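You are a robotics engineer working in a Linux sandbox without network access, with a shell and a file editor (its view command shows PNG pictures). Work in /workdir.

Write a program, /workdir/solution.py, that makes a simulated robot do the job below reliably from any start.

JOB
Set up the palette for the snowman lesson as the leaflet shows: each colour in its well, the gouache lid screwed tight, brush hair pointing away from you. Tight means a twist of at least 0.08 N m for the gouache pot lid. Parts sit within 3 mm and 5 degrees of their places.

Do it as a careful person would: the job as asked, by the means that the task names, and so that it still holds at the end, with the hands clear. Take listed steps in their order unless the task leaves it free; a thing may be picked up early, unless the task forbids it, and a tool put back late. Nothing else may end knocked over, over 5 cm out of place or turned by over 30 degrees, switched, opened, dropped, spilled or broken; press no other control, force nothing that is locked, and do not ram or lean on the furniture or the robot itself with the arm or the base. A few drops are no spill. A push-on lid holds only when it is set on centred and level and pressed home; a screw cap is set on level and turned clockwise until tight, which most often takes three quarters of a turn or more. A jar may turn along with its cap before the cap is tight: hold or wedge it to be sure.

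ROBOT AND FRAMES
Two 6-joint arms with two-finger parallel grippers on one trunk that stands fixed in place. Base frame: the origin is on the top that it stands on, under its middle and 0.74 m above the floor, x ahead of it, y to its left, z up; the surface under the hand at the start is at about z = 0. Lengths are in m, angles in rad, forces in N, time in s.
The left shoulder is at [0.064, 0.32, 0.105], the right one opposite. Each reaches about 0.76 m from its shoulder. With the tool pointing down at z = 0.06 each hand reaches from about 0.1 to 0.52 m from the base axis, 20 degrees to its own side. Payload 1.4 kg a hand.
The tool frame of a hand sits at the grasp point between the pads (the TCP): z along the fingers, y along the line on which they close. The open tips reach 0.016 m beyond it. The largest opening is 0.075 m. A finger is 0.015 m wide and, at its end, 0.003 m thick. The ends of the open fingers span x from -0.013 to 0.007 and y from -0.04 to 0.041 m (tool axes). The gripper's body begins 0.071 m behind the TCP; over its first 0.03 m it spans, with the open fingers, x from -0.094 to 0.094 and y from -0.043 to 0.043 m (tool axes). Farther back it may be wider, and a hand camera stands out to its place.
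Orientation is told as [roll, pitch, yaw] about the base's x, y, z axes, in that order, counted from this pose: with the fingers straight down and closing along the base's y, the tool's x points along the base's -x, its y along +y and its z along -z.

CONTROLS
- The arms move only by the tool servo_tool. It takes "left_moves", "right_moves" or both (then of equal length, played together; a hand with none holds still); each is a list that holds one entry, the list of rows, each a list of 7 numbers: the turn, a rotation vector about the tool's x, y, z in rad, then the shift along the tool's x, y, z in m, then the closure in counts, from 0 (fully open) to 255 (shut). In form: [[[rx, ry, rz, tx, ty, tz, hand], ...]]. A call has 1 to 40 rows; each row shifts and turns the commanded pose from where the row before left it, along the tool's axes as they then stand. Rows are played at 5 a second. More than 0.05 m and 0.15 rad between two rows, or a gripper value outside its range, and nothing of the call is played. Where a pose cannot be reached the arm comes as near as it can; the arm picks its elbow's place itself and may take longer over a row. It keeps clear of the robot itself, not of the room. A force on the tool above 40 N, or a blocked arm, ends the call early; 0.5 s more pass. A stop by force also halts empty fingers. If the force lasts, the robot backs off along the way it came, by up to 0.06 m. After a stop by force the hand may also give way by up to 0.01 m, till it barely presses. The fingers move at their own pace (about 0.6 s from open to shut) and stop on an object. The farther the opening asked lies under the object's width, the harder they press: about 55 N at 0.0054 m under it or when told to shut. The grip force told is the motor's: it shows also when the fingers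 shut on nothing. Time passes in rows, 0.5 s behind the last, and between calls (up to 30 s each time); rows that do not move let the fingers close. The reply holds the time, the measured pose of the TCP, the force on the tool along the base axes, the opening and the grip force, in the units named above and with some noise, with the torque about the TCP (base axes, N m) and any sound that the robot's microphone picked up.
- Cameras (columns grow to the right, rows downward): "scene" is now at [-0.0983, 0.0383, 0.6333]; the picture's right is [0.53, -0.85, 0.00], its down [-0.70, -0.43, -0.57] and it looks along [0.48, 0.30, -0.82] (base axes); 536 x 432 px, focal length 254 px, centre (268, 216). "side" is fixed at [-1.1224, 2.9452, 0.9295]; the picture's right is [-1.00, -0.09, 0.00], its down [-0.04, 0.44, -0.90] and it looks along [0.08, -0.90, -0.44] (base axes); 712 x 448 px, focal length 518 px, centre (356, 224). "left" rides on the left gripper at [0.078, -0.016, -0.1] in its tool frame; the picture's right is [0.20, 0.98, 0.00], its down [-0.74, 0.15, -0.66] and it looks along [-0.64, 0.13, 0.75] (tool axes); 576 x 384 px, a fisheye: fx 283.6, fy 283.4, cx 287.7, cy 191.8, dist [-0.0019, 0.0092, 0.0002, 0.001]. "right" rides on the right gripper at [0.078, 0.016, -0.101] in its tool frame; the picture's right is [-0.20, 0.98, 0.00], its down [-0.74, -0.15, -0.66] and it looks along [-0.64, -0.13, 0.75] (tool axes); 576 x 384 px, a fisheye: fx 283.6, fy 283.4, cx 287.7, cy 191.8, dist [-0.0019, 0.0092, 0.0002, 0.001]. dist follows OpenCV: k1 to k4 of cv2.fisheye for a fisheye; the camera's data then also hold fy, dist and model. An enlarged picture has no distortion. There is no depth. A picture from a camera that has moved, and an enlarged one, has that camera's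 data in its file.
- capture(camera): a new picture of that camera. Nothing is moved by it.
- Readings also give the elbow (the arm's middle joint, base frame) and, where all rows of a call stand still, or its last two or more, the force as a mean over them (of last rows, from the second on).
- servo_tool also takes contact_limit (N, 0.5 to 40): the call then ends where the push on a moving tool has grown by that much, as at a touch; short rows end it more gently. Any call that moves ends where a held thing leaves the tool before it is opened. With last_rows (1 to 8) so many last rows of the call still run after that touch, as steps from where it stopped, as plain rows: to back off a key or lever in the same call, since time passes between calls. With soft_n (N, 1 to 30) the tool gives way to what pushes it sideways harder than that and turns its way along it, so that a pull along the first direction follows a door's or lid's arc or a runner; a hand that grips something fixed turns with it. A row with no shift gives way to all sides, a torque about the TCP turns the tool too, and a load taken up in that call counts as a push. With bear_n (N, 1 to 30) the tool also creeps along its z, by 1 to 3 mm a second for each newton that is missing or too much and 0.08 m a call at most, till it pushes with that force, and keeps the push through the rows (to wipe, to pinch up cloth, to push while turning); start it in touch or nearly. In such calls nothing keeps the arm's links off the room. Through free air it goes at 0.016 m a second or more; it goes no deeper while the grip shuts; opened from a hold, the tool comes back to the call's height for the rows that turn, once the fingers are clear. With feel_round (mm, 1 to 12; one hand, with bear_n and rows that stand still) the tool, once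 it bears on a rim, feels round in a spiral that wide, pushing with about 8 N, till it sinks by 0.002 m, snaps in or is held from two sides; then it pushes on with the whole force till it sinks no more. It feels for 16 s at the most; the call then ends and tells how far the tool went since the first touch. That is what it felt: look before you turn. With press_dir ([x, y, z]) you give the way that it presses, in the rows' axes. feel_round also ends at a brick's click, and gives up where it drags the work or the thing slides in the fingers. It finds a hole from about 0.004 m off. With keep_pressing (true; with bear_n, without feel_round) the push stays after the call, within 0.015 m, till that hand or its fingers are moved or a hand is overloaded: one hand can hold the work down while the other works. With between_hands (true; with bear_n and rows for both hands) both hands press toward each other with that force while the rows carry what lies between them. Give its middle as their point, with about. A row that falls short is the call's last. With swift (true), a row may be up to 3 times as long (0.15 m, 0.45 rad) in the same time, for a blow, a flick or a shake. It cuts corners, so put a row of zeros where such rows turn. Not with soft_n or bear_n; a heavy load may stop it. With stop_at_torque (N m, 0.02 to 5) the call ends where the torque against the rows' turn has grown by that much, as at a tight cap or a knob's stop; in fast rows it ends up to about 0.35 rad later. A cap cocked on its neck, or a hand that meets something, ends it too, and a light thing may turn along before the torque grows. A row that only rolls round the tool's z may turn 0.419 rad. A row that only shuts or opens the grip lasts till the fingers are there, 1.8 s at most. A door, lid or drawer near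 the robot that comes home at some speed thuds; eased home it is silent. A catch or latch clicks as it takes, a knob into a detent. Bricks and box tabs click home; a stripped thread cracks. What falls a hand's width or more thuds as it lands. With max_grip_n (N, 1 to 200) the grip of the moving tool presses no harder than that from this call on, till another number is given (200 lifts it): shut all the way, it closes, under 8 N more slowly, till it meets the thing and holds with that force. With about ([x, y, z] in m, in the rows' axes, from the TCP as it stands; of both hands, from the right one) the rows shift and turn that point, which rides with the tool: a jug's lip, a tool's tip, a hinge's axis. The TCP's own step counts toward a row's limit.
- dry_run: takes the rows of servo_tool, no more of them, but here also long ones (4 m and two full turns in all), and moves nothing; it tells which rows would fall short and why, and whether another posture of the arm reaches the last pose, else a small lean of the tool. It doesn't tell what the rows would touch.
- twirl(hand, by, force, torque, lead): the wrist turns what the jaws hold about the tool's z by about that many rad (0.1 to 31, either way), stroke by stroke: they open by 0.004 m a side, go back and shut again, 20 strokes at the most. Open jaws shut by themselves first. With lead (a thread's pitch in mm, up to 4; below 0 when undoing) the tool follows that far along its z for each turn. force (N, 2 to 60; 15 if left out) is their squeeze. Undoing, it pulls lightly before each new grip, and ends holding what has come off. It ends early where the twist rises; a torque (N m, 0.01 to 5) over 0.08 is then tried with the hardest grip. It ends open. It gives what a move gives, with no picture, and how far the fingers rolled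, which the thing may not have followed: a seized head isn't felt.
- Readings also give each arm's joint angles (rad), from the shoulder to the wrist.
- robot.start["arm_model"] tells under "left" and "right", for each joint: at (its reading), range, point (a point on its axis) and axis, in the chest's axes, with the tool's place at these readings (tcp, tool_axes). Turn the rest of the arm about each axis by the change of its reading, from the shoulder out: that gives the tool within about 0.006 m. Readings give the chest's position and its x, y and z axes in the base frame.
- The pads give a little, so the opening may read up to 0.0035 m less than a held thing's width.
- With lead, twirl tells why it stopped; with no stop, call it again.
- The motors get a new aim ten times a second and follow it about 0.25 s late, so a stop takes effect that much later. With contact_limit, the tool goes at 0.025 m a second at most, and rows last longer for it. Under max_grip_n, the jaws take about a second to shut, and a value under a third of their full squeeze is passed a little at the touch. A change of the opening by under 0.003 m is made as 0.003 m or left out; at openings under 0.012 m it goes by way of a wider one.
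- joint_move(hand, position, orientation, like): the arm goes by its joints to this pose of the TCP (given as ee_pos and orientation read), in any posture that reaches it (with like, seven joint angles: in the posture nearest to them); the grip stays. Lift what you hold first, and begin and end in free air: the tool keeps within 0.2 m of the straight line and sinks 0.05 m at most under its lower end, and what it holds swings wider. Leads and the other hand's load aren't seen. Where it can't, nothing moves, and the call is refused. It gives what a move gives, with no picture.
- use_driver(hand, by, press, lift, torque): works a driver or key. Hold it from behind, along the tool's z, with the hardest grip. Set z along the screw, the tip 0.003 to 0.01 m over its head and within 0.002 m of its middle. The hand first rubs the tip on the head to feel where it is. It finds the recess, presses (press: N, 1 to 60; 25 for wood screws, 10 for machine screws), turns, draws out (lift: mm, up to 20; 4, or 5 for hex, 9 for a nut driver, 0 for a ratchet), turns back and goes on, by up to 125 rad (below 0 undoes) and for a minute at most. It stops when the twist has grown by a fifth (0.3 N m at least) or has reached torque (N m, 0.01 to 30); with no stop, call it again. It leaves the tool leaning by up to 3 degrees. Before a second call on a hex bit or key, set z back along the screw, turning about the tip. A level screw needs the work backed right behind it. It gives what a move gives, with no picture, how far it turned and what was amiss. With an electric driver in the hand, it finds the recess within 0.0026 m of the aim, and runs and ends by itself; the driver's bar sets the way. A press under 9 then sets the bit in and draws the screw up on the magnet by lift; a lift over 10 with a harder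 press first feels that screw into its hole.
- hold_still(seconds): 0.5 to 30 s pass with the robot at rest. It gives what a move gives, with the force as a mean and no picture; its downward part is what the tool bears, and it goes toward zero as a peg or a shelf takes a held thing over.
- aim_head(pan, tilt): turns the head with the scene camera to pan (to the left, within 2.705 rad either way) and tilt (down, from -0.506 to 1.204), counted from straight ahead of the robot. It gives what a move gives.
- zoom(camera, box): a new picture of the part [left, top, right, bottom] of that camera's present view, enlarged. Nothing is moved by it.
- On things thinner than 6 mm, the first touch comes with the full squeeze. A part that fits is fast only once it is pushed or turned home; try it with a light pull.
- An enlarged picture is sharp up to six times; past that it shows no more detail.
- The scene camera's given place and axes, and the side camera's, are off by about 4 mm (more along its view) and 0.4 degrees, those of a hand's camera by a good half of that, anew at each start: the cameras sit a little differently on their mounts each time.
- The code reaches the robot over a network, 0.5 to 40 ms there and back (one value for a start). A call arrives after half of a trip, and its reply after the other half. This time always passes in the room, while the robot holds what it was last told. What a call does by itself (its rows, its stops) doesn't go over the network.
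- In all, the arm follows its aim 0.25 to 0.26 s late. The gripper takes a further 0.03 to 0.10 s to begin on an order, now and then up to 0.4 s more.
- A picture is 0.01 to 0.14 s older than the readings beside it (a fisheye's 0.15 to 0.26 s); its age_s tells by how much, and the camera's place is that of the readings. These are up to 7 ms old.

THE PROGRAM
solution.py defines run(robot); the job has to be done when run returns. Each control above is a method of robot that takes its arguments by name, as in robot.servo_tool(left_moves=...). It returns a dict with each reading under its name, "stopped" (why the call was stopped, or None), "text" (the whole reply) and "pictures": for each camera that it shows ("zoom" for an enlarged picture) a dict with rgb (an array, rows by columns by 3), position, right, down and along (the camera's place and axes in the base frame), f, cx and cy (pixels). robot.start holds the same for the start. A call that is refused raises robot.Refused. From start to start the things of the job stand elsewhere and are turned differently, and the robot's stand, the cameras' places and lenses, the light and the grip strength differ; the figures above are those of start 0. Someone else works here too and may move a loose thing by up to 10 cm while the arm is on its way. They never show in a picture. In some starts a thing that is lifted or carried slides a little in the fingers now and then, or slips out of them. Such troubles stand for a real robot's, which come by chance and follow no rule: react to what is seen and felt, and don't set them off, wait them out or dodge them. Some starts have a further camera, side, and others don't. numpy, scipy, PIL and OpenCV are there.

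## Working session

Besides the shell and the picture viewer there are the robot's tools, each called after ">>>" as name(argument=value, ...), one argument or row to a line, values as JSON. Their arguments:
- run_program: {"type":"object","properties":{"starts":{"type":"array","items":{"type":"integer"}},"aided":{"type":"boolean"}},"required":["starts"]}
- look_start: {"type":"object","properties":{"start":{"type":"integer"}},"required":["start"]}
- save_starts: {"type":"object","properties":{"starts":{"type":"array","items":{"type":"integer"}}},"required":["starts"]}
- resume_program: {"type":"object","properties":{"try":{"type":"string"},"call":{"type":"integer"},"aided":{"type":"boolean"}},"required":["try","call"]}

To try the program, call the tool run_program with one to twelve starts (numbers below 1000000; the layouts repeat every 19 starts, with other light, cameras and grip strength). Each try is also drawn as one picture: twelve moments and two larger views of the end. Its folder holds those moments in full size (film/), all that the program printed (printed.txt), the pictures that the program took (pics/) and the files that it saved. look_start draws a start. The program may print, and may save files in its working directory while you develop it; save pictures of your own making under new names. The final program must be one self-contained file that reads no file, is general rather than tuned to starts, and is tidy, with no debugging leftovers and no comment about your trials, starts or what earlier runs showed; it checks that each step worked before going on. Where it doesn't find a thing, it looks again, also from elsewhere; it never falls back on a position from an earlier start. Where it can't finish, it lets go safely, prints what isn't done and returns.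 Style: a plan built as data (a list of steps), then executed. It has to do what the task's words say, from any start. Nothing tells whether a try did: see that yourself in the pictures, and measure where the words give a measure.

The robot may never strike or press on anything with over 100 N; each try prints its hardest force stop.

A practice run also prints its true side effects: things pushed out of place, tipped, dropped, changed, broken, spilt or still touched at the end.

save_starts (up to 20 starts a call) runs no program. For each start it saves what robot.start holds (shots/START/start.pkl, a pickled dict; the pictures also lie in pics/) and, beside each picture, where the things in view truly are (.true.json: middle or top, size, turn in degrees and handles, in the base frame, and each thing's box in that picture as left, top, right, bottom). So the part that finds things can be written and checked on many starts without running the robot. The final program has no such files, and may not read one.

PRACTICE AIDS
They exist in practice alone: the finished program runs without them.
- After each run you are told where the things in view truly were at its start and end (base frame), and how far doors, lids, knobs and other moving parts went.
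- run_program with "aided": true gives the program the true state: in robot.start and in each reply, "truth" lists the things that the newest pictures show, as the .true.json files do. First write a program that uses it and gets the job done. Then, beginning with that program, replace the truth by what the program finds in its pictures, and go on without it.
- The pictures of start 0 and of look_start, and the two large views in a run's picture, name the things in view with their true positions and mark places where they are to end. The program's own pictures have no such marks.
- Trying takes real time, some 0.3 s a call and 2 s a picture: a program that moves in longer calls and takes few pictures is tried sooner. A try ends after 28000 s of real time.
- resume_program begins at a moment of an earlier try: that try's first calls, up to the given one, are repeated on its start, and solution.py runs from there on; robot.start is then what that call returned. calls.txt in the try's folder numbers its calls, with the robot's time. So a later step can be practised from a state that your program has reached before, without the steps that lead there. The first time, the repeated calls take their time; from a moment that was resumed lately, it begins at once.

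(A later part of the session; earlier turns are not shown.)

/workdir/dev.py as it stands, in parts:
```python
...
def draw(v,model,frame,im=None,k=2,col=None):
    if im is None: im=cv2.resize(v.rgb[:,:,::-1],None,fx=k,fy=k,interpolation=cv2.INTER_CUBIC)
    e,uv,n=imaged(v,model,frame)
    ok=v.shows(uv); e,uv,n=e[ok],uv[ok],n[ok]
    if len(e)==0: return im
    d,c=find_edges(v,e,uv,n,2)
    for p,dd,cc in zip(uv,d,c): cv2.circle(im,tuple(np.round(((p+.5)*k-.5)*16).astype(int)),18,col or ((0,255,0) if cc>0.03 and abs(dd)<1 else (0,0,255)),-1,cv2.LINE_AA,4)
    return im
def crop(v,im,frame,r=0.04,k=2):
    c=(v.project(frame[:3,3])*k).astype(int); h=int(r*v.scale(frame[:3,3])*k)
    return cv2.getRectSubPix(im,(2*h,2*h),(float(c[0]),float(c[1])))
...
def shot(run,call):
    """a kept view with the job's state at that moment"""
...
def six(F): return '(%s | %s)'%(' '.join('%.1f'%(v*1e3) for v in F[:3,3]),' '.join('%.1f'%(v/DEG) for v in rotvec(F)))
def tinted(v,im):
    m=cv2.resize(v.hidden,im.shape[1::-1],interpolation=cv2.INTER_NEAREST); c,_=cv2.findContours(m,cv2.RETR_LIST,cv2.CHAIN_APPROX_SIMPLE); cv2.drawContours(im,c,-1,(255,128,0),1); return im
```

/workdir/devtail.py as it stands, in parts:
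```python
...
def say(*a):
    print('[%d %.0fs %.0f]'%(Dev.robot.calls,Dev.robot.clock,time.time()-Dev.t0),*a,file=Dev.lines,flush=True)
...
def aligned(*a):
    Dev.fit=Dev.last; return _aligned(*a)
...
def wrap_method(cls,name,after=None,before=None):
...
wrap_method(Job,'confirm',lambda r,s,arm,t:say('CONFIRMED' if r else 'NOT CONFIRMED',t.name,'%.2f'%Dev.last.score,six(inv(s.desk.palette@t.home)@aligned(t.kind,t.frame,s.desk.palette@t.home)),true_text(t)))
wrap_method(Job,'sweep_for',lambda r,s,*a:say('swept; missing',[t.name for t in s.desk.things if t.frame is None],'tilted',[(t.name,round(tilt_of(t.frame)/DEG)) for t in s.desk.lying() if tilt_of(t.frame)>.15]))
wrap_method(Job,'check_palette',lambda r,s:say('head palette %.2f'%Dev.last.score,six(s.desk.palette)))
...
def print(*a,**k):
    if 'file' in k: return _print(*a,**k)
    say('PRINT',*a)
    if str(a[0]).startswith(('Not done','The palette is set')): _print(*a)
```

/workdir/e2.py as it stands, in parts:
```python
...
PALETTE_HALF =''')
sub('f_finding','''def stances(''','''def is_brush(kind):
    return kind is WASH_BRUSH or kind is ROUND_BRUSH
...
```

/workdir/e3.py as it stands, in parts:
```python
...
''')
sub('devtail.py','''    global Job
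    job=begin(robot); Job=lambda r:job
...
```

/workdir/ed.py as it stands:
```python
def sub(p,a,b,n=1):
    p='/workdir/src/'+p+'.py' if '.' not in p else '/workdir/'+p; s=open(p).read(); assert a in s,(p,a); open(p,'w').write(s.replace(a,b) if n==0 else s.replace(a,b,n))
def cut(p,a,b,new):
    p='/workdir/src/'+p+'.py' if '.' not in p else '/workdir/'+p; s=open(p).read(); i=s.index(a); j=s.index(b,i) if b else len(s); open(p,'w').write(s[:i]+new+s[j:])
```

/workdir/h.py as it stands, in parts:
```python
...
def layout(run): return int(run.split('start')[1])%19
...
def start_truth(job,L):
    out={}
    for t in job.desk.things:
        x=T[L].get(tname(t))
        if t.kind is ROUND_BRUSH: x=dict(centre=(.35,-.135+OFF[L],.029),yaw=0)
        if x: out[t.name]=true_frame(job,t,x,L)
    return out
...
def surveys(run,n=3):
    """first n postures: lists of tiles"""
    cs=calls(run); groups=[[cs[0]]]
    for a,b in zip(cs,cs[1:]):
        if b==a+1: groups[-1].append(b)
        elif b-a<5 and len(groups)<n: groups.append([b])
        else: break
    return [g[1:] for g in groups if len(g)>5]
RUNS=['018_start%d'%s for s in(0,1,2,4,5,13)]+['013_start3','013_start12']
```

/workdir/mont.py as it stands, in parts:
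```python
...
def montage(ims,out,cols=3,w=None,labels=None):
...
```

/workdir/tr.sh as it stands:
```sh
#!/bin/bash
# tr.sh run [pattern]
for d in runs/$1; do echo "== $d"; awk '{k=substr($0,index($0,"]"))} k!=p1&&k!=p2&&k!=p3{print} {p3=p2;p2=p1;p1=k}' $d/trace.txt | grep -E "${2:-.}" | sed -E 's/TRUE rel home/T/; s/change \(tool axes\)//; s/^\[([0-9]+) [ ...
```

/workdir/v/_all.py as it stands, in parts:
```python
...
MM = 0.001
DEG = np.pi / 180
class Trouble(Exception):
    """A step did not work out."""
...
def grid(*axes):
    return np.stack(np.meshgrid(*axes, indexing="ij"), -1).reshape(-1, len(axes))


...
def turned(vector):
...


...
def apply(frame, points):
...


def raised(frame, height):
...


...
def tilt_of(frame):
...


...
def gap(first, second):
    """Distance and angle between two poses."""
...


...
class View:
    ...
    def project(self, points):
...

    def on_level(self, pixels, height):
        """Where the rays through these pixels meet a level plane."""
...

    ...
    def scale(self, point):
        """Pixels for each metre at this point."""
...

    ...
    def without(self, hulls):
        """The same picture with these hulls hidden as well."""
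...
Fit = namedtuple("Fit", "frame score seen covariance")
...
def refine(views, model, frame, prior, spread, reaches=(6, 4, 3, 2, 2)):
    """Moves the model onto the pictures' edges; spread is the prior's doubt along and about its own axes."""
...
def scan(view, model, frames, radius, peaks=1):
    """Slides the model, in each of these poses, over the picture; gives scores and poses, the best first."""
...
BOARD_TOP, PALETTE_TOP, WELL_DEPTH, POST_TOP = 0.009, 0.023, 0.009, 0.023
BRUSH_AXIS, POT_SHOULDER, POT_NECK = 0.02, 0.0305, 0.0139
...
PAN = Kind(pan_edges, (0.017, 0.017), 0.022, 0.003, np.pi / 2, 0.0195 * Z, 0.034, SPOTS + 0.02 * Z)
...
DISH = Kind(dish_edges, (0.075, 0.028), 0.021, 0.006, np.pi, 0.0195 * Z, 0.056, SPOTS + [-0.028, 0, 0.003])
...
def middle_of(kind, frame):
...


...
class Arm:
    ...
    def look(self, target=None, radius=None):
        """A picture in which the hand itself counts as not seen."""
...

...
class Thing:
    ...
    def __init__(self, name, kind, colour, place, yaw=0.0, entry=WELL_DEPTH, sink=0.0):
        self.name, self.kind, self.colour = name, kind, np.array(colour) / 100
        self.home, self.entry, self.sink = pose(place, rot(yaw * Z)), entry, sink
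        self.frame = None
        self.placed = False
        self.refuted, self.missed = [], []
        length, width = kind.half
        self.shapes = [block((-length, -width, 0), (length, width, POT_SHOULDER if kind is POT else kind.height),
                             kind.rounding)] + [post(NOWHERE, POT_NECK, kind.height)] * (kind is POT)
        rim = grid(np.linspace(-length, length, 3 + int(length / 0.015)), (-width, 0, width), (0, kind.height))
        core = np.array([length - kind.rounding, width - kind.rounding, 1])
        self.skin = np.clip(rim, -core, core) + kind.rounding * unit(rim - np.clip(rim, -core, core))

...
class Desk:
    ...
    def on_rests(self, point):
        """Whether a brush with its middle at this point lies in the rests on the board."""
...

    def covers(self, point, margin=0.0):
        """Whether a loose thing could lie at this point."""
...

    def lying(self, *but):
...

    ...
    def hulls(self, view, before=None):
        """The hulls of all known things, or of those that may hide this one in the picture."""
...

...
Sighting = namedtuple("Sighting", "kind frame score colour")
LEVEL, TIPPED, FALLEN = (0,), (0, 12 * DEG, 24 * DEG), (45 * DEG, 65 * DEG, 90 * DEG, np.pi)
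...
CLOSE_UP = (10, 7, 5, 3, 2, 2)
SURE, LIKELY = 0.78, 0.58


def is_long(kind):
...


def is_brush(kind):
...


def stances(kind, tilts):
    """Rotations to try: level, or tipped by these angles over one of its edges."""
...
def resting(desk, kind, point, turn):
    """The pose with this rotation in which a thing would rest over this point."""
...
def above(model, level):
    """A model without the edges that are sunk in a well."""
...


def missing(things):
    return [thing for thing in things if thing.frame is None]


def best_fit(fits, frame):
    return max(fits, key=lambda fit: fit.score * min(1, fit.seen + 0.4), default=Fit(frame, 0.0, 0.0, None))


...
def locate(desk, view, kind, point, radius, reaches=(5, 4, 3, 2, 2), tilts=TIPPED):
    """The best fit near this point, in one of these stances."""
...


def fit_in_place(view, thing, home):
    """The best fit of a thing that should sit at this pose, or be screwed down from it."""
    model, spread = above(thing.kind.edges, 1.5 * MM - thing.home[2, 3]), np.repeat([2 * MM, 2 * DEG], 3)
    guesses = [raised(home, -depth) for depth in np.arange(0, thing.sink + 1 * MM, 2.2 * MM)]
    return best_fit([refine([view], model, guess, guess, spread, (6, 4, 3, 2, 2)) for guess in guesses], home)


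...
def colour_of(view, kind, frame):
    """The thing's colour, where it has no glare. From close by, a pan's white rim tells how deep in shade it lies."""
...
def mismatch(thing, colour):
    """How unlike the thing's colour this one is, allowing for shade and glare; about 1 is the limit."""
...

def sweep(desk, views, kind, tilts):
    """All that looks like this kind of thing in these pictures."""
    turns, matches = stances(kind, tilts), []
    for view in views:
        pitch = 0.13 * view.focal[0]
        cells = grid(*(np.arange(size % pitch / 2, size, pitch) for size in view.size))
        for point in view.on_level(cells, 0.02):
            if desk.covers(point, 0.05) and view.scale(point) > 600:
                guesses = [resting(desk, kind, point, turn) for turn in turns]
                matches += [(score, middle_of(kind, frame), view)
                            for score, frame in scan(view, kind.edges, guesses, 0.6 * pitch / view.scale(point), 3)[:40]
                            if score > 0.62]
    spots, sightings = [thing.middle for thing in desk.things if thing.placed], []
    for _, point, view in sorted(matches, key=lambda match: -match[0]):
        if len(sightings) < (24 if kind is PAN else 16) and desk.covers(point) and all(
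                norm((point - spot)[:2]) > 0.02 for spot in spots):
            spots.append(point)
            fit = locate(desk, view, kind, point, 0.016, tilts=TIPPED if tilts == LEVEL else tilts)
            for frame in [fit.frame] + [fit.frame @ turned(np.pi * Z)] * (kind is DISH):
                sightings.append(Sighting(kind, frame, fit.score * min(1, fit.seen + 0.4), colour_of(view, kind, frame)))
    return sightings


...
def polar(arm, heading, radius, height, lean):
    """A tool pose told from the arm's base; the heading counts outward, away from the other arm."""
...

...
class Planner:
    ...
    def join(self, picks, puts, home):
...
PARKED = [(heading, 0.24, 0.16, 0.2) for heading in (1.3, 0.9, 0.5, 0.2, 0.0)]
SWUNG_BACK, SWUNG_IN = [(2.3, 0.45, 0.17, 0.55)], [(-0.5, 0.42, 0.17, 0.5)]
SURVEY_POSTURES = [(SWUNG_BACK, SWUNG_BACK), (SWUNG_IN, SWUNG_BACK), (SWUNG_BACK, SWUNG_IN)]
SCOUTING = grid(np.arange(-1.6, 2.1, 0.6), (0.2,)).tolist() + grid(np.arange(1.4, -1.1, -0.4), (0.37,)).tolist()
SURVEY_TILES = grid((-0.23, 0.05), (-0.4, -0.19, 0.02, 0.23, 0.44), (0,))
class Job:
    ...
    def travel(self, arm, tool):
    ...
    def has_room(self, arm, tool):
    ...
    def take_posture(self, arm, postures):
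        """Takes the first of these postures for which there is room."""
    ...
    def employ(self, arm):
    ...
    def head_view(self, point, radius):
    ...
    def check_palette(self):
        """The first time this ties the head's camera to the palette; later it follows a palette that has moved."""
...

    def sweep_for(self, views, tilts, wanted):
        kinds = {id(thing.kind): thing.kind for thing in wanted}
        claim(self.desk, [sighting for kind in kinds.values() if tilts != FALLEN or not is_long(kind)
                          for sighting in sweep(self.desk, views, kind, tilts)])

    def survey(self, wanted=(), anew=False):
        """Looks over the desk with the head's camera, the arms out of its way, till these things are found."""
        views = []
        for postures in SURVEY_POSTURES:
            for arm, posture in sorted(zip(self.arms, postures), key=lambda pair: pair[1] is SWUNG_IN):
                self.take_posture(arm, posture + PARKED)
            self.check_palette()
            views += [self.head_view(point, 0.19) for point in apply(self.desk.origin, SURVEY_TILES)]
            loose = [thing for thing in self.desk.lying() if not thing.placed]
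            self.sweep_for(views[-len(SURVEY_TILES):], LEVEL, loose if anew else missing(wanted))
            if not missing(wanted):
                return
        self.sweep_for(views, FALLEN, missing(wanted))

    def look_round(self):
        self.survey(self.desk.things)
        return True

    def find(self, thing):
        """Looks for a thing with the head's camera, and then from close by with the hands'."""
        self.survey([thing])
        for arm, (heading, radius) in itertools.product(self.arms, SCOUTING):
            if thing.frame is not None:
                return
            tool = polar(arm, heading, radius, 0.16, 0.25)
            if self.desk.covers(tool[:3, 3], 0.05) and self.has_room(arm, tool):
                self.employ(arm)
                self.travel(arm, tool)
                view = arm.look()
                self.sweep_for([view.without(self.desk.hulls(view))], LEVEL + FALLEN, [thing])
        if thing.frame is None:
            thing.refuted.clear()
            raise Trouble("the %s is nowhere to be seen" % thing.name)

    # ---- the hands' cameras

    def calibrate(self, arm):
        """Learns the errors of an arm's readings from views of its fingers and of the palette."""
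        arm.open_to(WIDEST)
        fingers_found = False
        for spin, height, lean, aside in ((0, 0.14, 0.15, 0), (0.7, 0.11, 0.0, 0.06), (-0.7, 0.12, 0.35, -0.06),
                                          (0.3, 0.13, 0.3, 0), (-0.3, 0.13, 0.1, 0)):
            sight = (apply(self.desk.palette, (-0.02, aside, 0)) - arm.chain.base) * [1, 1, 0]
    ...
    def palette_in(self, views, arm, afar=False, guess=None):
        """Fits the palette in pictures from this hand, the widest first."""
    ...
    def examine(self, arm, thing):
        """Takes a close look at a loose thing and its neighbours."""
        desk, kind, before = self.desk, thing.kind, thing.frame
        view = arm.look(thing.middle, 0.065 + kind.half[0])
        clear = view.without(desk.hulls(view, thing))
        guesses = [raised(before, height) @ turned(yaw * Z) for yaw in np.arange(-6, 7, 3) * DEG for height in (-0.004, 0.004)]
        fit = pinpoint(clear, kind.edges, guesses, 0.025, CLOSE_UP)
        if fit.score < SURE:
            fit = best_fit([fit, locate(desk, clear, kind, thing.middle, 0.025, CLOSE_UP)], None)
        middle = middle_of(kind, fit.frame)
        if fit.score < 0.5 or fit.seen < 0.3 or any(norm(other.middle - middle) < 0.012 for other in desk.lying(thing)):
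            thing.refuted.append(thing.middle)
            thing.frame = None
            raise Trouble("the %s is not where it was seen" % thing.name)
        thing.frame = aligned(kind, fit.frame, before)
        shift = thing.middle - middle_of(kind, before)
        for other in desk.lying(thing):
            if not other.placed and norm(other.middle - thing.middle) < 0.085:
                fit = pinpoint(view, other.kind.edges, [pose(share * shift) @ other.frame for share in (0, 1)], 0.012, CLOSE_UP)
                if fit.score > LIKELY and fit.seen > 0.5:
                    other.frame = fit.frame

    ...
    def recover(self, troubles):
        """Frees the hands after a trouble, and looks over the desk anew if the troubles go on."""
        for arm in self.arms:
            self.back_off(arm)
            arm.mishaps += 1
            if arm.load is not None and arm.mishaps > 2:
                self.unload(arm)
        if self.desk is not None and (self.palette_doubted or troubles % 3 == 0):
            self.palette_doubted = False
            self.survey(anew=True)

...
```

```bash
cd /workdir && cat > e4.py <<'EOF'
from ed import *
cut('f_finding','def sweep(',None,'''def right_way_round(view, thing, frame):
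    """The dish's two ends differ only in their splashes."""
    ways = [frame, frame @ turned(np.pi * Z)] if thing.kind is DISH else [frame]
    return min(ways, key=lambda way: mismatch(thing, colour_of(view, thing.kind, way)))


def sweep(desk, views, thing, tilts):
    """All that looks like this kind of thing in these pictures."""
    kind = thing.kind
    turns, matches = stances(kind, tilts), []
    for view in views:
        pitch = 0.13 * view.focal[0]
        cells = grid(*(np.arange(size % pitch / 2, size, pitch) for size in view.size))
        for point in view.on_level(cells, 0.02):
            if desk.covers(point, 0.05) and view.scale(point) > 600:
                guesses = [resting(desk, kind, point, turn) for turn in turns]
                matches += [(score, middle_of(kind, frame), view)
                            for score, frame in scan(view, kind.edges, guesses, 0.6 * pitch / view.scale(point), 3)[:40]
                            if score > 0.66]
    spots, sightings = [other.middle for other in desk.things if other.placed], []
    for _, point, view in sorted(matches, key=lambda match: -match[0]):
        in_rests = view.on_level(view.project(point), BOARD_TOP + BRUSH_AXIS)
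        point = in_rests if is_brush(kind) and desk.on_rests(in_rests) else point
        if len(sightings) < (24 if kind is PAN else 8 + 8 * (tilts == FALLEN)) and desk.covers(point) and all(
                norm((point - spot)[:2]) > 0.02 for spot in spots):
            spots.append(point)
            fit = locate(desk, view, kind, point, 0.016, tilts=TIPPED if tilts == LEVEL else tilts)
            frame = right_way_round(view, thing, fit.frame)
            sightings.append(Sighting(kind, frame, merit(fit), colour_of(view, kind, frame)))
    return sightings


def claim(desk, sightings):
    """Gives the loose things the sightings that suit them best; returns those that were clearly seen.

    A doubtful sighting counts only for a thing of which nothing is known."""
    loose = [thing for thing in desk.things if not thing.placed and all(arm.load is not thing for arm in desk.arms)]

    def quality(thing, sighting):
        if thing.kind is not sighting.kind or any(
                norm(middle_of(thing.kind, sighting.frame) - spot) < 0.015 for spot in thing.refuted):
            return 0.0
        value = sighting.score - mismatch(thing, sighting.colour) / 4
        return value if value > DOUBTFUL and mismatch(thing, sighting.colour) < 1.2 else 0.0

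    kept, taken = [], [thing.middle for thing in desk.things if thing.placed]
    for sighting in sorted(sightings, key=lambda sighting: -max(quality(thing, sighting) for thing in desk.things)):
        middle = middle_of(sighting.kind, sighting.frame)
        if any(quality(thing, sighting) for thing in loose) and all(norm(middle - spot) > 0.025 for spot in taken):
            kept.append(sighting)
            taken.append(middle)
    table = np.array([[quality(thing, sighting) for sighting in kept] for thing in loose]).reshape(len(loose), len(kept))
    clear = []
    for row, column in zip(*linear_sum_assignment(np.maximum(table - DOUBTFUL, 0), maximize=True)):
        thing, frame = loose[row], kept[column].frame
        if table[row, column] > CLEAR:
            clear.append(thing)
            if thing.frame is None or norm(thing.middle - middle_of(thing.kind, frame)) > 0.012:
                thing.frame = frame
        elif table[row, column] > DOUBTFUL and thing.frame is None:
            thing.hunch = frame
    return clear


''')
sub('f_finding','SURE, LIKELY = 0.78, 0.58','SURE, LIKELY = 0.78, 0.58\nCLEAR, DOUBTFUL = 0.56, 0.42')
sub('f_finding','''def best_fit(fits, frame):
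    return max(fits, key=lambda fit: fit.score * min(1, fit.seen + 0.4), default=Fit(frame, 0.0, 0.0, None))
''','''def merit(fit):
    """A fit's score, less for what was hidden and for an unlikely stance."""
    return fit.score * min(1, fit.seen + 0.4) - 0.05 * (tilt_of(fit.frame) > 35 * DEG)


def best_fit(fits, frame):
    return max(fits, key=merit, default=Fit(frame, 0.0, 0.0, None))
''')
sub('f_finding','''def missing(things):
    return [thing for thing in things if thing.frame is None]


''','')
sub('f_finding','''def fit_in_place(''','''def close_fit(desk, view, kind, point, fit):
    """This fit of a close view, or a better one near the point in whatever stance."""
    for tilts in [TIPPED] + [FALLEN] * (not is_long(kind)):
        if fit.score < SURE:
            fit = best_fit([fit, locate(desk, view, kind, point, 0.025, CLOSE_UP, tilts)], None)
    return fit


def fit_in_place(''')
sub('e_desk','''        self.frame = None
''','''        self.frame = self.hunch = None
''')
cut('i_job','''    def sweep_for(''','''    def look_round''','''    def sweep_for(self, views, tilts, wanted):
        samples = {id(thing.kind): thing for thing in wanted if tilts == LEVEL or not is_long(thing.kind)}
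        return [sighting for thing in samples.values() for sighting in sweep(self.desk, views, thing, tilts)]

    def survey(self, wanted):
        """Looks over the desk with the head's camera, the arms out of its way, till these things are clearly seen."""
        rounds, sightings, unseen = [], [], wanted
        for postures in SURVEY_POSTURES:
            if unseen:
                for arm, posture in sorted(zip(self.arms, postures), key=lambda pair: pair[1] is SWUNG_IN):
                    self.take_posture(arm, posture + PARKED)
                self.check_palette()
                rounds.append([self.head_view(point, 0.19) for point in apply(self.desk.origin, SURVEY_TILES)])
                sightings += self.sweep_for(rounds[-1], LEVEL, unseen)
                unseen = set(wanted) - set(claim(self.desk, sightings))
        for views in rounds:
            sightings += self.sweep_for(views, FALLEN, [thing for thing in unseen if thing.frame is None])
            claim(self.desk, sightings)

''')
cut('i_job','''    def find(self''','''    # ---- the hands' cameras''','''    def find(self, thing):
        """Looks for a thing with the head's camera, and then from close by with the hands'."""
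        thing.hunch = None
        self.survey([thing])
        for arm, (heading, radius) in itertools.product(self.arms, SCOUTING):
            if thing.frame is None and len(thing.refuted) < 2:
                thing.frame = thing.hunch
            if thing.frame is not None:
                return
            tool = polar(arm, heading, radius, 0.16, 0.25)
            if self.desk.covers(tool[:3, 3], 0.05) and self.has_room(arm, tool):
                self.employ(arm)
                self.travel(arm, tool)
                view = arm.look()
                claim(self.desk, self.sweep_for([view.without(self.desk.hulls(view))], LEVEL + FALLEN, [thing]))
        thing.frame = thing.hunch if thing.frame is None else thing.frame
        if thing.frame is None:
            thing.refuted.clear()
            raise Trouble("the %s is nowhere to be seen" % thing.name)

''')
sub('i_job','''            self.survey(anew=True)''','''            self.survey([thing for thing in self.desk.lying() if not thing.placed])
            self.check_palette()''')
sub('i_job','''        if fit.score < SURE:
            fit = best_fit([fit, locate(desk, clear, kind, thing.middle, 0.025, CLOSE_UP)], None)
        middle = middle_of(kind, fit.frame)
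        if fit.score < 0.5 or fit.seen < 0.3 or any(norm(other.middle - middle) < 0.012 for other in desk.lying(thing)):
''','''        fit = close_fit(desk, clear, kind, thing.middle, fit)
        middle, colour = middle_of(kind, fit.frame), colour_of(view, kind, fit.frame)
        likelier = [other for other in desk.things if other.kind is kind and not other.placed
                    and mismatch(other, colour) < mismatch(thing, colour) - 0.5]
        if fit.score < 0.5 or fit.seen < 0.3 or likelier or any(
                norm(other.middle - middle) < 0.012 for other in desk.lying(thing)):
''')
sub('i_job','''        if fit.score < SURE:
            fit = best_fit([fit, locate(desk, view, kind, thing.middle, 0.02, CLOSE_UP)], None)
        thing.placed''','''        fit = close_fit(desk, view, kind, thing.middle, fit)
        thing.placed''')
sub('devtail.py',"wrap_method(Job,'sweep_for',lambda r,s,*a:say('swept; missing'","wrap_method(Job,'survey',lambda r,s,*a:say('surveyed; missing'")
EOF
python e4.py && cat > t41.py <<'EOF'
# whole survey on saved tiles
from h import *
def one(run):
    G=surveys(run); job=shot(run,G[0][0])[1]; tr=start_truth(job,layout(run)); desk=job.desk; t0=time.time()
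    for t in desk.things: t.frame=None
    S=[]; unseen=desk.things; rounds=[]
    for g in G:
        if unseen:
            rounds.append([shot(run,c)[0] for c in g]); S+=job.sweep_for(rounds[-1],LEVEL,unseen); unseen=set(desk.things)-set(claim(desk,S))
    t1=time.time()
    for vs in rounds: S+=job.sweep_for(vs,FALLEN,[t for t in unseen if t.frame is None]); claim(desk,S)
    o=[]
    for t in desk.things:
        F=t.frame if t.frame is not None else t.hunch
        if F is None: o.append(t.name[:4]+':MISSING'); continue
        if t.name not in tr: o.append('%s:%s'%(t.name[:4],(middle_of(t.kind,F)*100).round(1))); continue
        d=norm(middle_of(t.kind,F)-middle_of(t.kind,tr[t.name])); a=gap(F if t.kind is DISH else aligned(t.kind,F,tr[t.name]),tr[t.name])[1]/DEG
        if d>.007 or a>7 or t.frame is None: o.append('%s:%s%.0fmm/%.0fdeg'%(t.name[:4],'hunch '*(t.frame is None),d*1e3,a))
    return '%s %d/%d %.0f+%.0fs %s'%(run,len(rounds),len(G),t1-t0,time.time()-t1,' '.join(o))
if __name__=='__main__':
    import multiprocessing as mp
    print('\n'.join(mp.Pool(2).map(one,sys.argv[1:] or RUNS,1)))
EOF
export OMP_NUM_THREADS=1; time python t41.py
```

```text
018_start0 3/3 53+27s goua:5mm/10deg lid:[ 7.4 63.   1. ]
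018_start1 2/2 45+37s blac:585mm/26deg goua:8mm/1deg lid:[14.1 48.   0.7]
018_start2 1/1 39+40s lemo:11mm/2deg grey:MISSING blac:9mm/3deg goua:hunch 2mm/1deg lid:[36.4 16.4  1.9]
018_start4 3/3 46+47s lemo:hunch 3mm/5deg coba:4mm/7deg lid:[21.  36.8  1.8]
018_start5 1/3 37+0s grey:8mm/3deg red :9mm/4deg lid:[19.  16.8  1.7]
018_start13 1/1 35+0s lid:[ 4.9 -7.6  0.8]
013_start3 1/1 36+22s lemo:9mm/2deg goua:hunch 308mm/23deg lid:[20.9 -8.   2. ]
013_start12 1/3 36+0s lid:[15.9 -5.3  1.1]
real	4m13.091s
user	8m6.292s
sys	0m1.530s
```

```bash
cd /workdir && ./tr.sh '018_*' 'NOT CONF' 200; for s in 2 13; do ./tr.sh 018_start$s '.' 170 | grep -B32 -A3 'NOT CONFIRMED mixing' | grep -vE 'learn|palette' | head -24; done
```

```text
== runs/018_start0
== runs/018_start1
210 NOT CONFIRMED grey pan 0.70 (4.0 -3.4 15.3 | 12.8 -6.8 -2.2) T [-1. 0. 0.] yaw 0.0 tilt 0
== runs/018_start13
431 NOT CONFIRMED mixing dish 0.87 (-1.1 -0.7 2.7 | 0.3 2.6 -0.1) T [-1. 1. 3.5] yaw -90.0 tilt 3
434 NOT CONFIRMED mixing dish 0.94 (-1.0 -0.8 2.5 | 0.0 2.7 -0.1) T [-1. 1. 3.5] yaw -90.0 tilt 3
== runs/018_start2
375 NOT CONFIRMED mixing dish 0.88 (-1.0 -0.1 2.6 | -0.3 2.9 -0.1) T [0. 1. 4.5] yaw -90.0 tilt 3
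378 NOT CONFIRMED mixing dish 0.75 (-0.8 -1.2 4.3 | -5.5 3.3 0.3) T [0. 1. 4.5] yaw -90.0 tilt 3
381 NOT CONFIRMED mixing dish 0.80 (-1.5 -0.3 2.8 | -0.7 2.7 -0.1) T [0. 1. 4.5] yaw -90.0 tilt 3
== runs/018_start4
== runs/018_start5
477 NOT CONFIRMED mixing dish 0.78 (1.4 0.2 2.6 | -0.8 -2.8 -0.2) T [1. -3. 4.5] yaw -90.0 tilt 3
480 NOT CONFIRMED mixing dish 0.73 (-7.6 0.8 3.1 | 1.1 -3.8 -0.1) T [1. -3. 4.5] yaw -90.0 tilt 3
483 NOT CONFIRMED mixing dish 0.89 (3.2 0.9 3.3 | -0.7 -2.6 -0.1) T [1. -3. 4.5] yaw -90.0 tilt 3
539 NOT CONFIRMED mixing dish 0.74 (-6.4 0.3 3.1 | 1.6 -4.0 -0.3) T [0. -3. 4.5] yaw 90.0 tilt 3
556 NOT CONFIRMED mixing dish 0.86 (2.9 0.3 3.0 | -0.5 -2.5 -0.3) T [0. -3. 4.5] yaw 90.0 tilt 3
599 NOT CONFIRMED gouache pot 0.59 (3.2 0.8 8.5 | 8.8 -4.0 0.9) T [0. -3. 3.] yaw 90.0 tilt 13
601 NOT CONFIRMED gouache pot 0.43 (3.2 0.8 8.5 | 8.8 -4.0 0.9) T [0. -3. 3.] yaw 90.0 tilt 13
328 load 0.74/0.49 [2. -0.6 -1.] [-0.9 1.9 -0.5] y -0.9 w 33.3 T [-125. 228. 41.] yaw 30.0 tilt 1
330 miss [-0.7 0.1 0.1] [0.3 0.2 0.1] F [0.7, -0.8, -0.8] T [-136. 223. -8.] yaw 30.0 tilt 1
331 miss [-2.1 -0.5 9.] [-0.1 0.5 0.2] F [0.6, -0.3, -0.2] STOP T [-138. 222. -14.] yaw 30.0 tilt 1
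334 plan black pan right cost 0.0 slant 0/0 open 50 home True skew 0 to (282.1 -213.8 14.0 | 0.0 0.0 89.8)
337 examine black pan moved [0.8 2.7 1.6] 1.2 deg tilt 1.1 z 1.6 score 0.87 ERR [-1.4 2.2 1.6]
340 miss [-0.3 -0.3 0.9] [-0.3 -0.1 -0.] F [0.6, -0.3, 0.1] 
342 picked black pan w 33.5 16.8
344 load 0.85/0.75 [1.4 -1.7 0.4] [1.5 -0.1 0.2] y -1.2 w 33.5 T [0. 2. 40.] yaw -180.0 tilt 2
347 miss [0.1 -0.1 -0.1] [0.2 0.1 -0.1] F [0.2, 0.1, 0.6] T [-1. 0. 15.] yaw -180.0 tilt 0
348 load 0.83/0.82 [0.1 -0.6 -0.1] [0.9 0.1 0.4] y -1.5 w 33.5 T [-1. 0. 15.] yaw -180.0 tilt 0
349 miss [-0.7 0.1 -0.3] [0.2 0.2 0.1] F [0.6, -0.1, 0.7] T [0. -1. 11.] yaw -180.0 tilt 1
350 miss [-0.3 0.4 -0.8] [0. -0.1 0.] F [-0.4, 0.3, 0.7] T [0. -1. 2.] yaw -180.0 tilt 1
351 miss [-0.4 0.7 2.1] [-0. -0.1 0.1] F [0.5, 0.3, 0.5] STOP T [0. 0. 0.] yaw -180.0 tilt 1
355 CONFIRMED black pan 0.85 (0.2 -0.4 0.2 | -0.3 0.3 0.3) T [0. 0. 0.] yaw -180.0 tilt 0
355 STEP put the black pan in its place done
355 CHECKPOINT put the black pan in its place
355 plan mixing dish right cost 0.1 slant 1/0 open 72 home True skew 0 to (354.4 -148.1 14.0 | 0 0 -90.2)
357 examine mixing dish moved [-2.2 1. 4.6] 0.8 deg tilt 0.7 z 8.8 score 0.78 ERR [0.6 -2. -0.7]
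360 miss [-0.3 0.6 0.5] [0.1 0.2 0.] F [-0.2, -0.1, -0.3] 
362 picked mixing dish w 55.9 17.7
364 load 0.66/0.84 [-2.1 -2. 0.1] [0.7 -0.7 0.3] y -1.7 w 55.9 T [-1. -4. 41.5] yaw -90.0 tilt 0
367 miss [-0.1 -0.4 0.1] [-0.4 0.2 -0.2] F [-1.8, -1.3, -1.2] T [0. 0. 15.5] yaw -90.0 tilt 1
368 load 0.60/0.83 [-0.1 0.4 -0.4] [-1. 0.2 -0.2] y -1.7 w 55.9 T [0. 0. 15.5] yaw -90.0 tilt 1
369 miss [-0.1 -0.2 0.6] [0. -0.5 -0.] F [-0.1, 0.1, -0.7] T [0. 2. 13.5] yaw -90.0 tilt 1
383 load 0.86/0.72 [-2.6 0.4 3.4] [-0.3 0.4 -0.4] y 0.3 w 33.3 T [-139. 430. 37.] yaw 0.0 tilt 0
385 miss [0.6 0.5 0.1] [-0.1 -0.2 -0.] F [0.3, 0.1, 0.7] T [-137. 433. -6.] yaw 0.0 tilt 1
386 miss [0.4 0.4 7.3] [-0.2 -0.2 -0.] F [-0.2, -0.1, 0.6] STOP T [-137. 433. -14.] yaw 0.0 tilt 1
389 plan black pan right cost 0.0 slant 0/0 open 50 home True skew 0 to (282.3 -419.3 14.0 | 0.0 0.0 89.9)
392 examine black pan moved [-0.1 4.7 4.2] 0.7 deg tilt 0.7 z 4.2 score 0.84 ERR [-0.6 4. 4.2]
395 miss [0.1 0.1 -0.1] [-0.3 -0. 0.2] F [0.7, 1.5, -0.1] 
397 picked black pan w 33.3 16.6
400 load 0.88/0.79 [0.2 -0.2 -0.1] [-0.2 -0.7 0.1] y -0.2 w 33.3 T [1. 1. 39.] yaw 90.0 tilt 0
403 miss [-0.5 -0.1 -0.2] [-0. 0.1 -0.] F [0.6, -0.3, -0.4] T [-1. 0. 14.] yaw 90.0 tilt 0
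404 load 0.89/0.79 [0. -0.2 0.1] [-0. 0.1 -0.] y -0.5 w 33.3 T [-1. 0. 14.] yaw 90.0 tilt 0
405 miss [-0.4 0.1 0.1] [0.1 -0.1 0.] F [0.4, 0.1, -0.1] T [-1. -1. 11.] yaw 90.0 tilt 0
406 miss [0.2 0.4 -0.7] [0.2 0. 0.3] F [0.5, 0.6, 0.3] T [-1. 0. 2.] yaw 90.0 tilt 0
407 miss [0.3 0.6 2.2] [0.2 0. 0.3] F [-0.6, -0.6, 0.8] STOP T [-1. 0. 0.] yaw 90.0 tilt 0
411 CONFIRMED black pan 0.85 (-0.4 -0.2 0.5 | 0.0 0.4 0.0) T [-1. 0. 0.] yaw 90.0 tilt 0
411 STEP put the black pan in its place done
411 CHECKPOINT put the black pan in its place
411 plan mixing dish right cost 0.2 slant 0/0 open 72 home True skew 0 to (354.4 -353.5 14.0 | 0 0 -90.1)
413 examine mixing dish moved [-2.7 -0.8 3.] 0.9 deg tilt 0.5 z 10.4 score 0.87 ERR [-1.7 -1.9 0.9]
416 miss [-0.3 0.1 0.6] [0.1 0. 0.] F [0.4, -0.4, 1.2] 
418 picked mixing dish w 55.7 16.0
420 load 0.66/0.81 [-2. -0.9 -0.6] [0.1 -0.5 -0.2] y -0.8 w 55.7 T [-1. -4. 41.5] yaw -90.0 tilt 0
423 miss [0.1 -0.6 0.4] [0.1 0.1 -0.] F [0.3, -0.6, -0.6] T [0. 1. 15.5] yaw -90.0 tilt 1
424 load 0.57/0.80 [-0.1 0. -0.] [-0.1 -0.2 0.1] y -0.9 w 55.7 T [0. 1. 15.5] yaw -90.0 tilt 1
425 miss [-0.5 0.1 -0.9] [-0.1 -0.1 -0.2] F [0.0, -0.4, -1.1] T [-1. 1. 11.5] yaw -90.0 tilt 1
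```

```bash
cd /workdir && cat > t42.py <<'EOF'
from h import *
# t42 run:call ... draws the load's model at the fit found from the stored hold
ims=[]
for a in sys.argv[1:]:
    run,c=a.split(':'); v,job=shot(run,int(c)); arm=next(a for a in job.arms if a.load); t=arm.load; g=arm.tool@arm.hold
    f=refine([v],t.kind.edges,g,g,np.repeat([3*MM,5*DEG],3),(12,8,5,3,2,2)); print(a,round(f.score,2),six(inv(job.desk.palette@t.home)@aligned(t.kind,f.frame,job.desk.palette@t.home)),v.rgb.shape)
    ims.append(tinted(v,draw(v,t.kind.edges,f.frame)))
montage(ims,'v/a.png',2,800)
EOF
python t42.py 018_start2:368 018_start13:424; ./tr.sh 018_start5 . 150 | grep -A14 'picked mixing' | head -16;  ./tr.sh 018_start5 . 150 | grep -B12 'NOT CONFIRMED gou' | head -13
```

```text
018_start2:368 0.6 (-1.0 -1.1 15.1 | 0.7 -0.2 0.1) (576, 576, 3)
018_start13:424 0.57 (-0.4 -0.6 15.8 | 0.4 -0.1 -0.3) (576, 576, 3)
460 picked mixing dish w 55.8 16.1
462 load 0.62/0.77 [-0.3 0.1 -1.7] [-0.2 -2.1 0.3] y 0.0 w 55.8 T [0. -2. 40.5] yaw -90.0 tilt 1
463 palette 0.93 seen 0.13 (-0.5 1.1 0.5 | 0.1 -0.2 0.1)
463 learn right [-0.5 0.1 -0.2 1.4 -1. 2.3 -0.1 0.1 -4.6 1.4 0.6] res (-0.4 1.0 0.5 | 0.1 -0.2 0.1)
465 miss [-0.9 -0.3 0.1] [0.1 0.1 -0.] F [-0.3, 0.2, -1.3] T [-1. 1. 14.5] yaw -90.0 tilt 2
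466 load 0.63/0.76 [0.4 -0.1 1.5] [0.8 1.2 0.1] y 0.2 w 55.8 T [-1. 1. 14.5] yaw -90.0 tilt 2
467 miss [-0.3 0.7 -0.3] [0.2 0.1 0.2] F [-1.2, 0.0, -1.4] T [0. 0. 14.5] yaw -90.0 tilt 1
468 load 0.62/0.76 [3.6 -0.1 -1.2] [-0. -1.5 -0.1] y 0.1 w 55.8 T [0. 0. 14.5] yaw -90.0 tilt 1
469 miss [-0.3 -0.4 -0.6] [-0.4 -0.2 -0.] F [0.9, 0.8, -1.3] T [0. -4. 13.5] yaw -90.0 tilt 2
470 load 0.63/0.77 [-1. -0. 0.1] [0. 0.5 0.1] y 0.1 w 55.8 T [0. -4. 13.5] yaw -90.0 tilt 2
471 miss [-0.5 -0.4 0.5] [0.1 -0.2 0.1] F [-0.4, -0.3, -0.2] T [0. -4. 11.5] yaw -90.0 tilt 2
472 miss [-0.2 0.5 1.4] [0.3 -0.3 -0.] F [0.4, -0.4, 0.6] T [0. -3. 4.5] yaw -90.0 tilt 4
473 miss [-0.1 0.7 6.4] [0.3 -0. -0.] F [-0.1, 0.8, 1.7] STOP T [1. -3. 4.5] yaw -90.0 tilt 3
477 palette 0.97 seen 0.17 (0.0 -0.1 0.7 | 0.1 -0.1 -0.1)
477 NOT CONFIRMED mixing dish 0.78 (1.4 0.2 2.6 | -0.8 -2.8 -0.2) T [1. -3. 4.5] yaw -90.0 tilt 3
--
581 examine gouache pot moved [-2.9 2.4 6.6] 2.5 deg tilt 0.9 z 3.7 score 0.78 ERR [-2.3 3.5 3.7]
584 miss [-1. -0.3 1.5] [0.1 0.3 0.1] F [0.0, -0.1, 0.3] 
586 picked gouache pot w 35.6 16.5
588 load 0.59/0.70 [-3.9 0.5 -1.2] [-0.4 -8.6 -0.2] y 0.4 w 35.6 T [3. -9. 39.] yaw 90.0 tilt 1
589 palette 0.87 seen 0.20 (-2.7 0.3 0.3 | 0.1 0.2 0.2)
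589 learn right [-0.5 0.1 -0.3 1.5 -1.1 2.3 -0.2 0.2 -4.6 1.5 0.6] res (-2.1 0.2 0.5 | 0.1 0.2 0.2)
591 miss [-0.2 -0.4 0.3] [-0.1 0.1 0.1] F [0.2, 1.3, -1.0] T [0. 0. 16.] yaw 90.0 tilt 8
592 load 0.57/0.70 [0.4 0. 0.6] [0.4 1.3 0.2] y 0.6 w 35.6 T [0. 0. 16.] yaw 90.0 tilt 8
593 miss [0.1 0.6 -0.7] [0.3 -0.2 -0.] F [0.6, 0.0, -0.6] T [0. 1. 12.] yaw 90.0 tilt 7
594 miss [-0. 0.7 1.4] [0.2 -0.2 0.1] F [-1.2, -2.2, 3.1] T [0. 0. 6.] yaw 90.0 tilt 7
595 miss [-0.2 0.2 6.1] [0.3 -0.2 -0.3] F [-0.6, -1.9, 2.5] STOP T [0. 0. 6.] yaw 90.0 tilt 7
599 palette 0.90 seen 0.15 (-2.6 -0.4 0 | 0.0 0.3 -0.1)
599 NOT CONFIRMED gouache pot 0.59 (3.2 0.8 8.5 | 8.8 -4.0 0.9) T [0. -3. 3.] yaw 90.0 tilt 13
```

View /workdir/v/a.png

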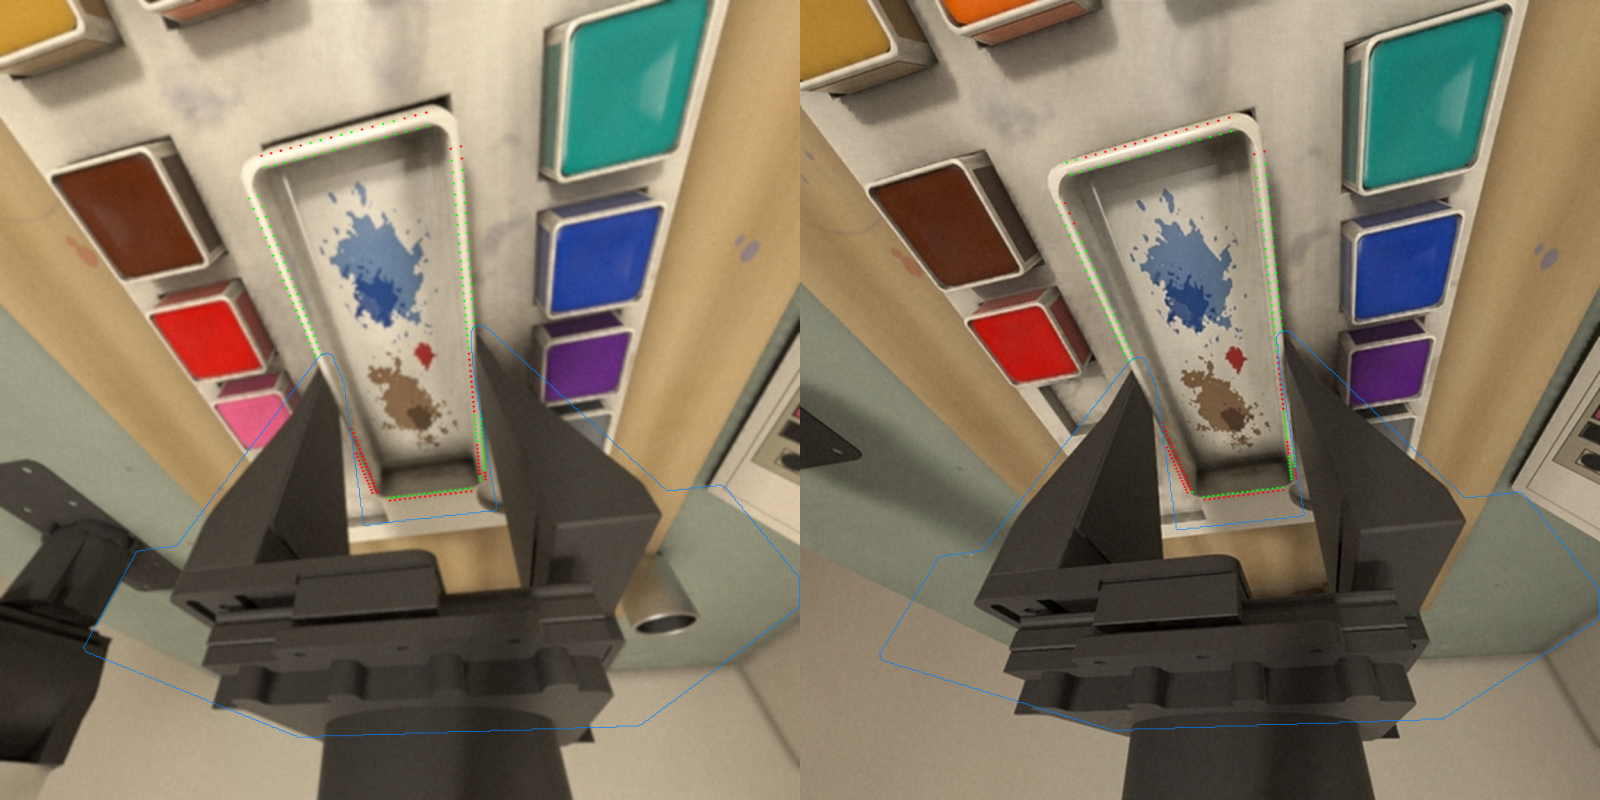

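```bash
cd /workdir && ./tr.sh '018_*' 'CONFIRMED (mixing|gouache|dipper)' 120 | grep -v NOT; cat dims.py | head -60
```

```text
== runs/018_start0
1180 CONFIRMED mixing dish 0.88 (0.2 0.4 -1.3 | -1.3 -0.3 0.1) T [1. 0. 0.5] yaw -90.0 tilt 0
1231 CONFIRMED gouache pot 0.59 (-0.2 -0.3 -1.2 | -0.1 0.5 0.4) T [-1. 0. -0.] yaw -180.0 tilt 0
1268 CONFIRMED dipper 0.72 (0.9 1.2 1.0 | 0.5 -0.1 0.0) T [1. 1. -0.] yaw 117.0 tilt 0
== runs/018_start1
611 CONFIRMED mixing dish 0.90 (-0.4 0.3 -1.4 | -0.8 -0.4 0.1) T [2. 1. 0.5] yaw -90.0 tilt 0
631 CONFIRMED gouache pot 0.53 (-0.7 -0.1 -1.3 | 0.1 0.4 -0.2) T [1. 1. -0.] yaw -180.0 tilt 0
651 CONFIRMED dipper 0.69 (0.2 1.1 1.2 | 0.2 -0.1 -0.0) T [2. 1. -0.] yaw 16.0 tilt 0
== runs/018_start13
453 CONFIRMED mixing dish 0.95 (0.3 0.2 -1.3 | 0.6 0.0 -0.1) T [0. 1. 0.5] yaw -90.0 tilt 0
473 CONFIRMED gouache pot 0.72 (0.3 0.1 -1.8 | -0.2 0.0 0.0) T [-1. 1. -0.] yaw -90.0 tilt 0
493 CONFIRMED dipper 0.83 (-0.2 -1.0 -0.9 | 0.5 -0.4 0.0) T [-1. 1. -0.] yaw 85.0 tilt 0
== runs/018_start2
400 CONFIRMED mixing dish 0.74 (-0.3 -0.3 -1.0 | -1.0 0.8 0.1) T [-1. 0. 0.5] yaw 90.0 tilt 0
437 CONFIRMED gouache pot 0.56 (0.2 0.1 -1.2 | -0.2 0.6 -0.0) T [0. 0. -0.] yaw -90.0 tilt 0
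457 CONFIRMED dipper 0.83 (0.0 -0.9 -0.5 | 0.1 0.5 0.0) T [-1. -1. -0.] yaw 65.0 tilt 0
== runs/018_start4
660 CONFIRMED mixing dish 0.87 (-0.1 0.2 -1.4 | -0.6 -0.4 0.2) T [2. 0. 0.5] yaw -90.0 tilt 0
680 CONFIRMED gouache pot 0.66 (-0.1 -0.6 -0.3 | -0.2 0 0.1) T [1. -1. -0.] yaw -180.0 tilt 0
716 CONFIRMED dipper 0.56 (-0.1 0.1 1.2 | -1.3 -0.3 0.0) T [2. 0. -0.] yaw -150.0 tilt 0
== runs/018_start5
579 CONFIRMED mixing dish 0.91 (0.6 0.8 -1.3 | 0.3 -0.7 0.0) T [1. -1. 0.5] yaw -90.0 tilt 0
620 CONFIRMED gouache pot 0.61 (0.3 0 -1.1 | -0.1 -0.2 0.2) T [-1. 0. -0.] yaw 90.0 tilt 0
640 CONFIRMED dipper 0.76 (0.3 -0.1 0.1 | 0.1 0.3 0.0) T [0. 0. -0.] yaw 105.0 tilt 0
from dev import *
def bundle(views,frames,model,p0,sp,shared=True,doubt=(1*MM,0.5*DEG),reach=(8,5,4,3,3),level=None):
    """model(p)->model fn; one world pose per view, tied together by a prior"""
    p=np.array(p0,float); p0=p.copy(); frames=list(frames)
    for R in reach:
        obs=[]
        for v,F in zip(views,frames):
            eye=apply(inv(F),v.frame[:3,3]); E=model(p)(eye); E0=facing(E,eye)
            e,uv,n=imaged(v,lambda _:E,F); idx=[np.where((np.abs(E-x).reshape(len(E),-1).max(1)<1e-12))[0][0] for x in e]
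            o,c=find_edges(v,e,uv,n,R); obs.append((eye,idx,uv+o[:,None]*n,n,np.minimum(c/.06,1)))
        N=len(p)
        def res(x):
            r=[(x[:N]-p0)/sp]; Fs=[F@twist(x[N+6*j:N+6*j+6]*[1e-3,1e-3,1e-3,.01,.01,.01]) for j,F in enumerate(frames)]
            for v,F,(eye,idx,aim,n,tr) in zip(views,Fs,obs):
                E=model(x[:N])(eye)
                r.append(((v.project(apply(F,E[idx,0]))-aim)*n).sum(1)*tr/(0.25*R))
                if shared: r.append(untwist(inv(Fs[0])@F)/np.repeat(doubt,3)*2)
                if level: r.append(F[:2,2]/level*2)
            return np.concatenate(r)
        r=least_squares(res,np.r_[p,np.zeros(6*len(views))],loss='cauchy',max_nfev=12); x=r.x; p=x[:N]
        frames=[F@twist(x[N+6*j:N+6*j+6]*[1e-3,1e-3,1e-3,.01,.01,.01]) for j,F in enumerate(frames)]
    sd=np.sqrt(np.diag(np.linalg.pinv(r.jac.T@r.jac)))[:N]
    print(' '.join(f'{a:.2f}({b:.2f})' for a,b in zip(p,sd)))
    for F in frames: print('   ',(F[:3,3]*1e3).round(1),round(yaw_of(F)/DEG,1),round(tilt_of(F)/DEG,1))
    return p,frames
def start(views,model,p,yaws,rad=0.02):
    out=[]
    for v in views:
        c=scan(v,model,[pose(np.array(p)+dz*Z,rot(a*Z)) for a in np.array(yaws)*DEG for dz in(-.003,0,.003)],rad)
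        out.append(max((refine([v],model,k,k,[.02]*3+[.03,.03,.2],(10,8,6,4,3)) for k in c),key=lambda f:f.score).frame)
    return out
def fixed_line(a,b,dark=NOWHERE,face=NOWHERE,n=12):
    return line(a,b,dark,face,step=norm(np.array(b)-a)/(n+.5))
def fixed_rect(c,a,b,o,face=NOWHERE,corner=0,n=10):
    return np.concatenate([fixed_line(c+h-(q-corner*unit(q)),c+h+(q-corner*unit(q)),o*unit(h),face,n) for h,q in((a,b),(-a,b),(b,a),(-b,a))])
```

```bash
cd /workdir && cat > t43.py <<'EOF'
from h import *
def placed_view(run,c,name):
    v,job=shot(run,c); t=job.things[name]; P=job.palette_in([v],job.arms[0]); P=refine([v.without(job.desk.hulls(v))],palette_edges,P.frame,P.frame,np.repeat([3*MM,1*DEG],3),(3,2,2))
    H=P.frame@t.home; H=aligned(t.kind,H,t.frame)
    return v,job,H,P
if __name__=='__main__':
    ims=[]
    for run,c,name,r in (('018_start13',453,'mixing dish',.09),('018_start13',473,'gouache pot',.04),('018_start4',680,'gouache pot',.04),('018_start4',716,'dipper',.045)):
        v,job,H,P=placed_view(run,c,name); t=job.things[name]
        im=draw(v,above(t.kind.edges,.0105),H,k=4); ims.append(crop(v,im,raised(H,t.kind.height*.6),r,4))
    montage(ims,'v/a.png',2,800)
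EOF
python t43.py
```

```text
(no output)
```

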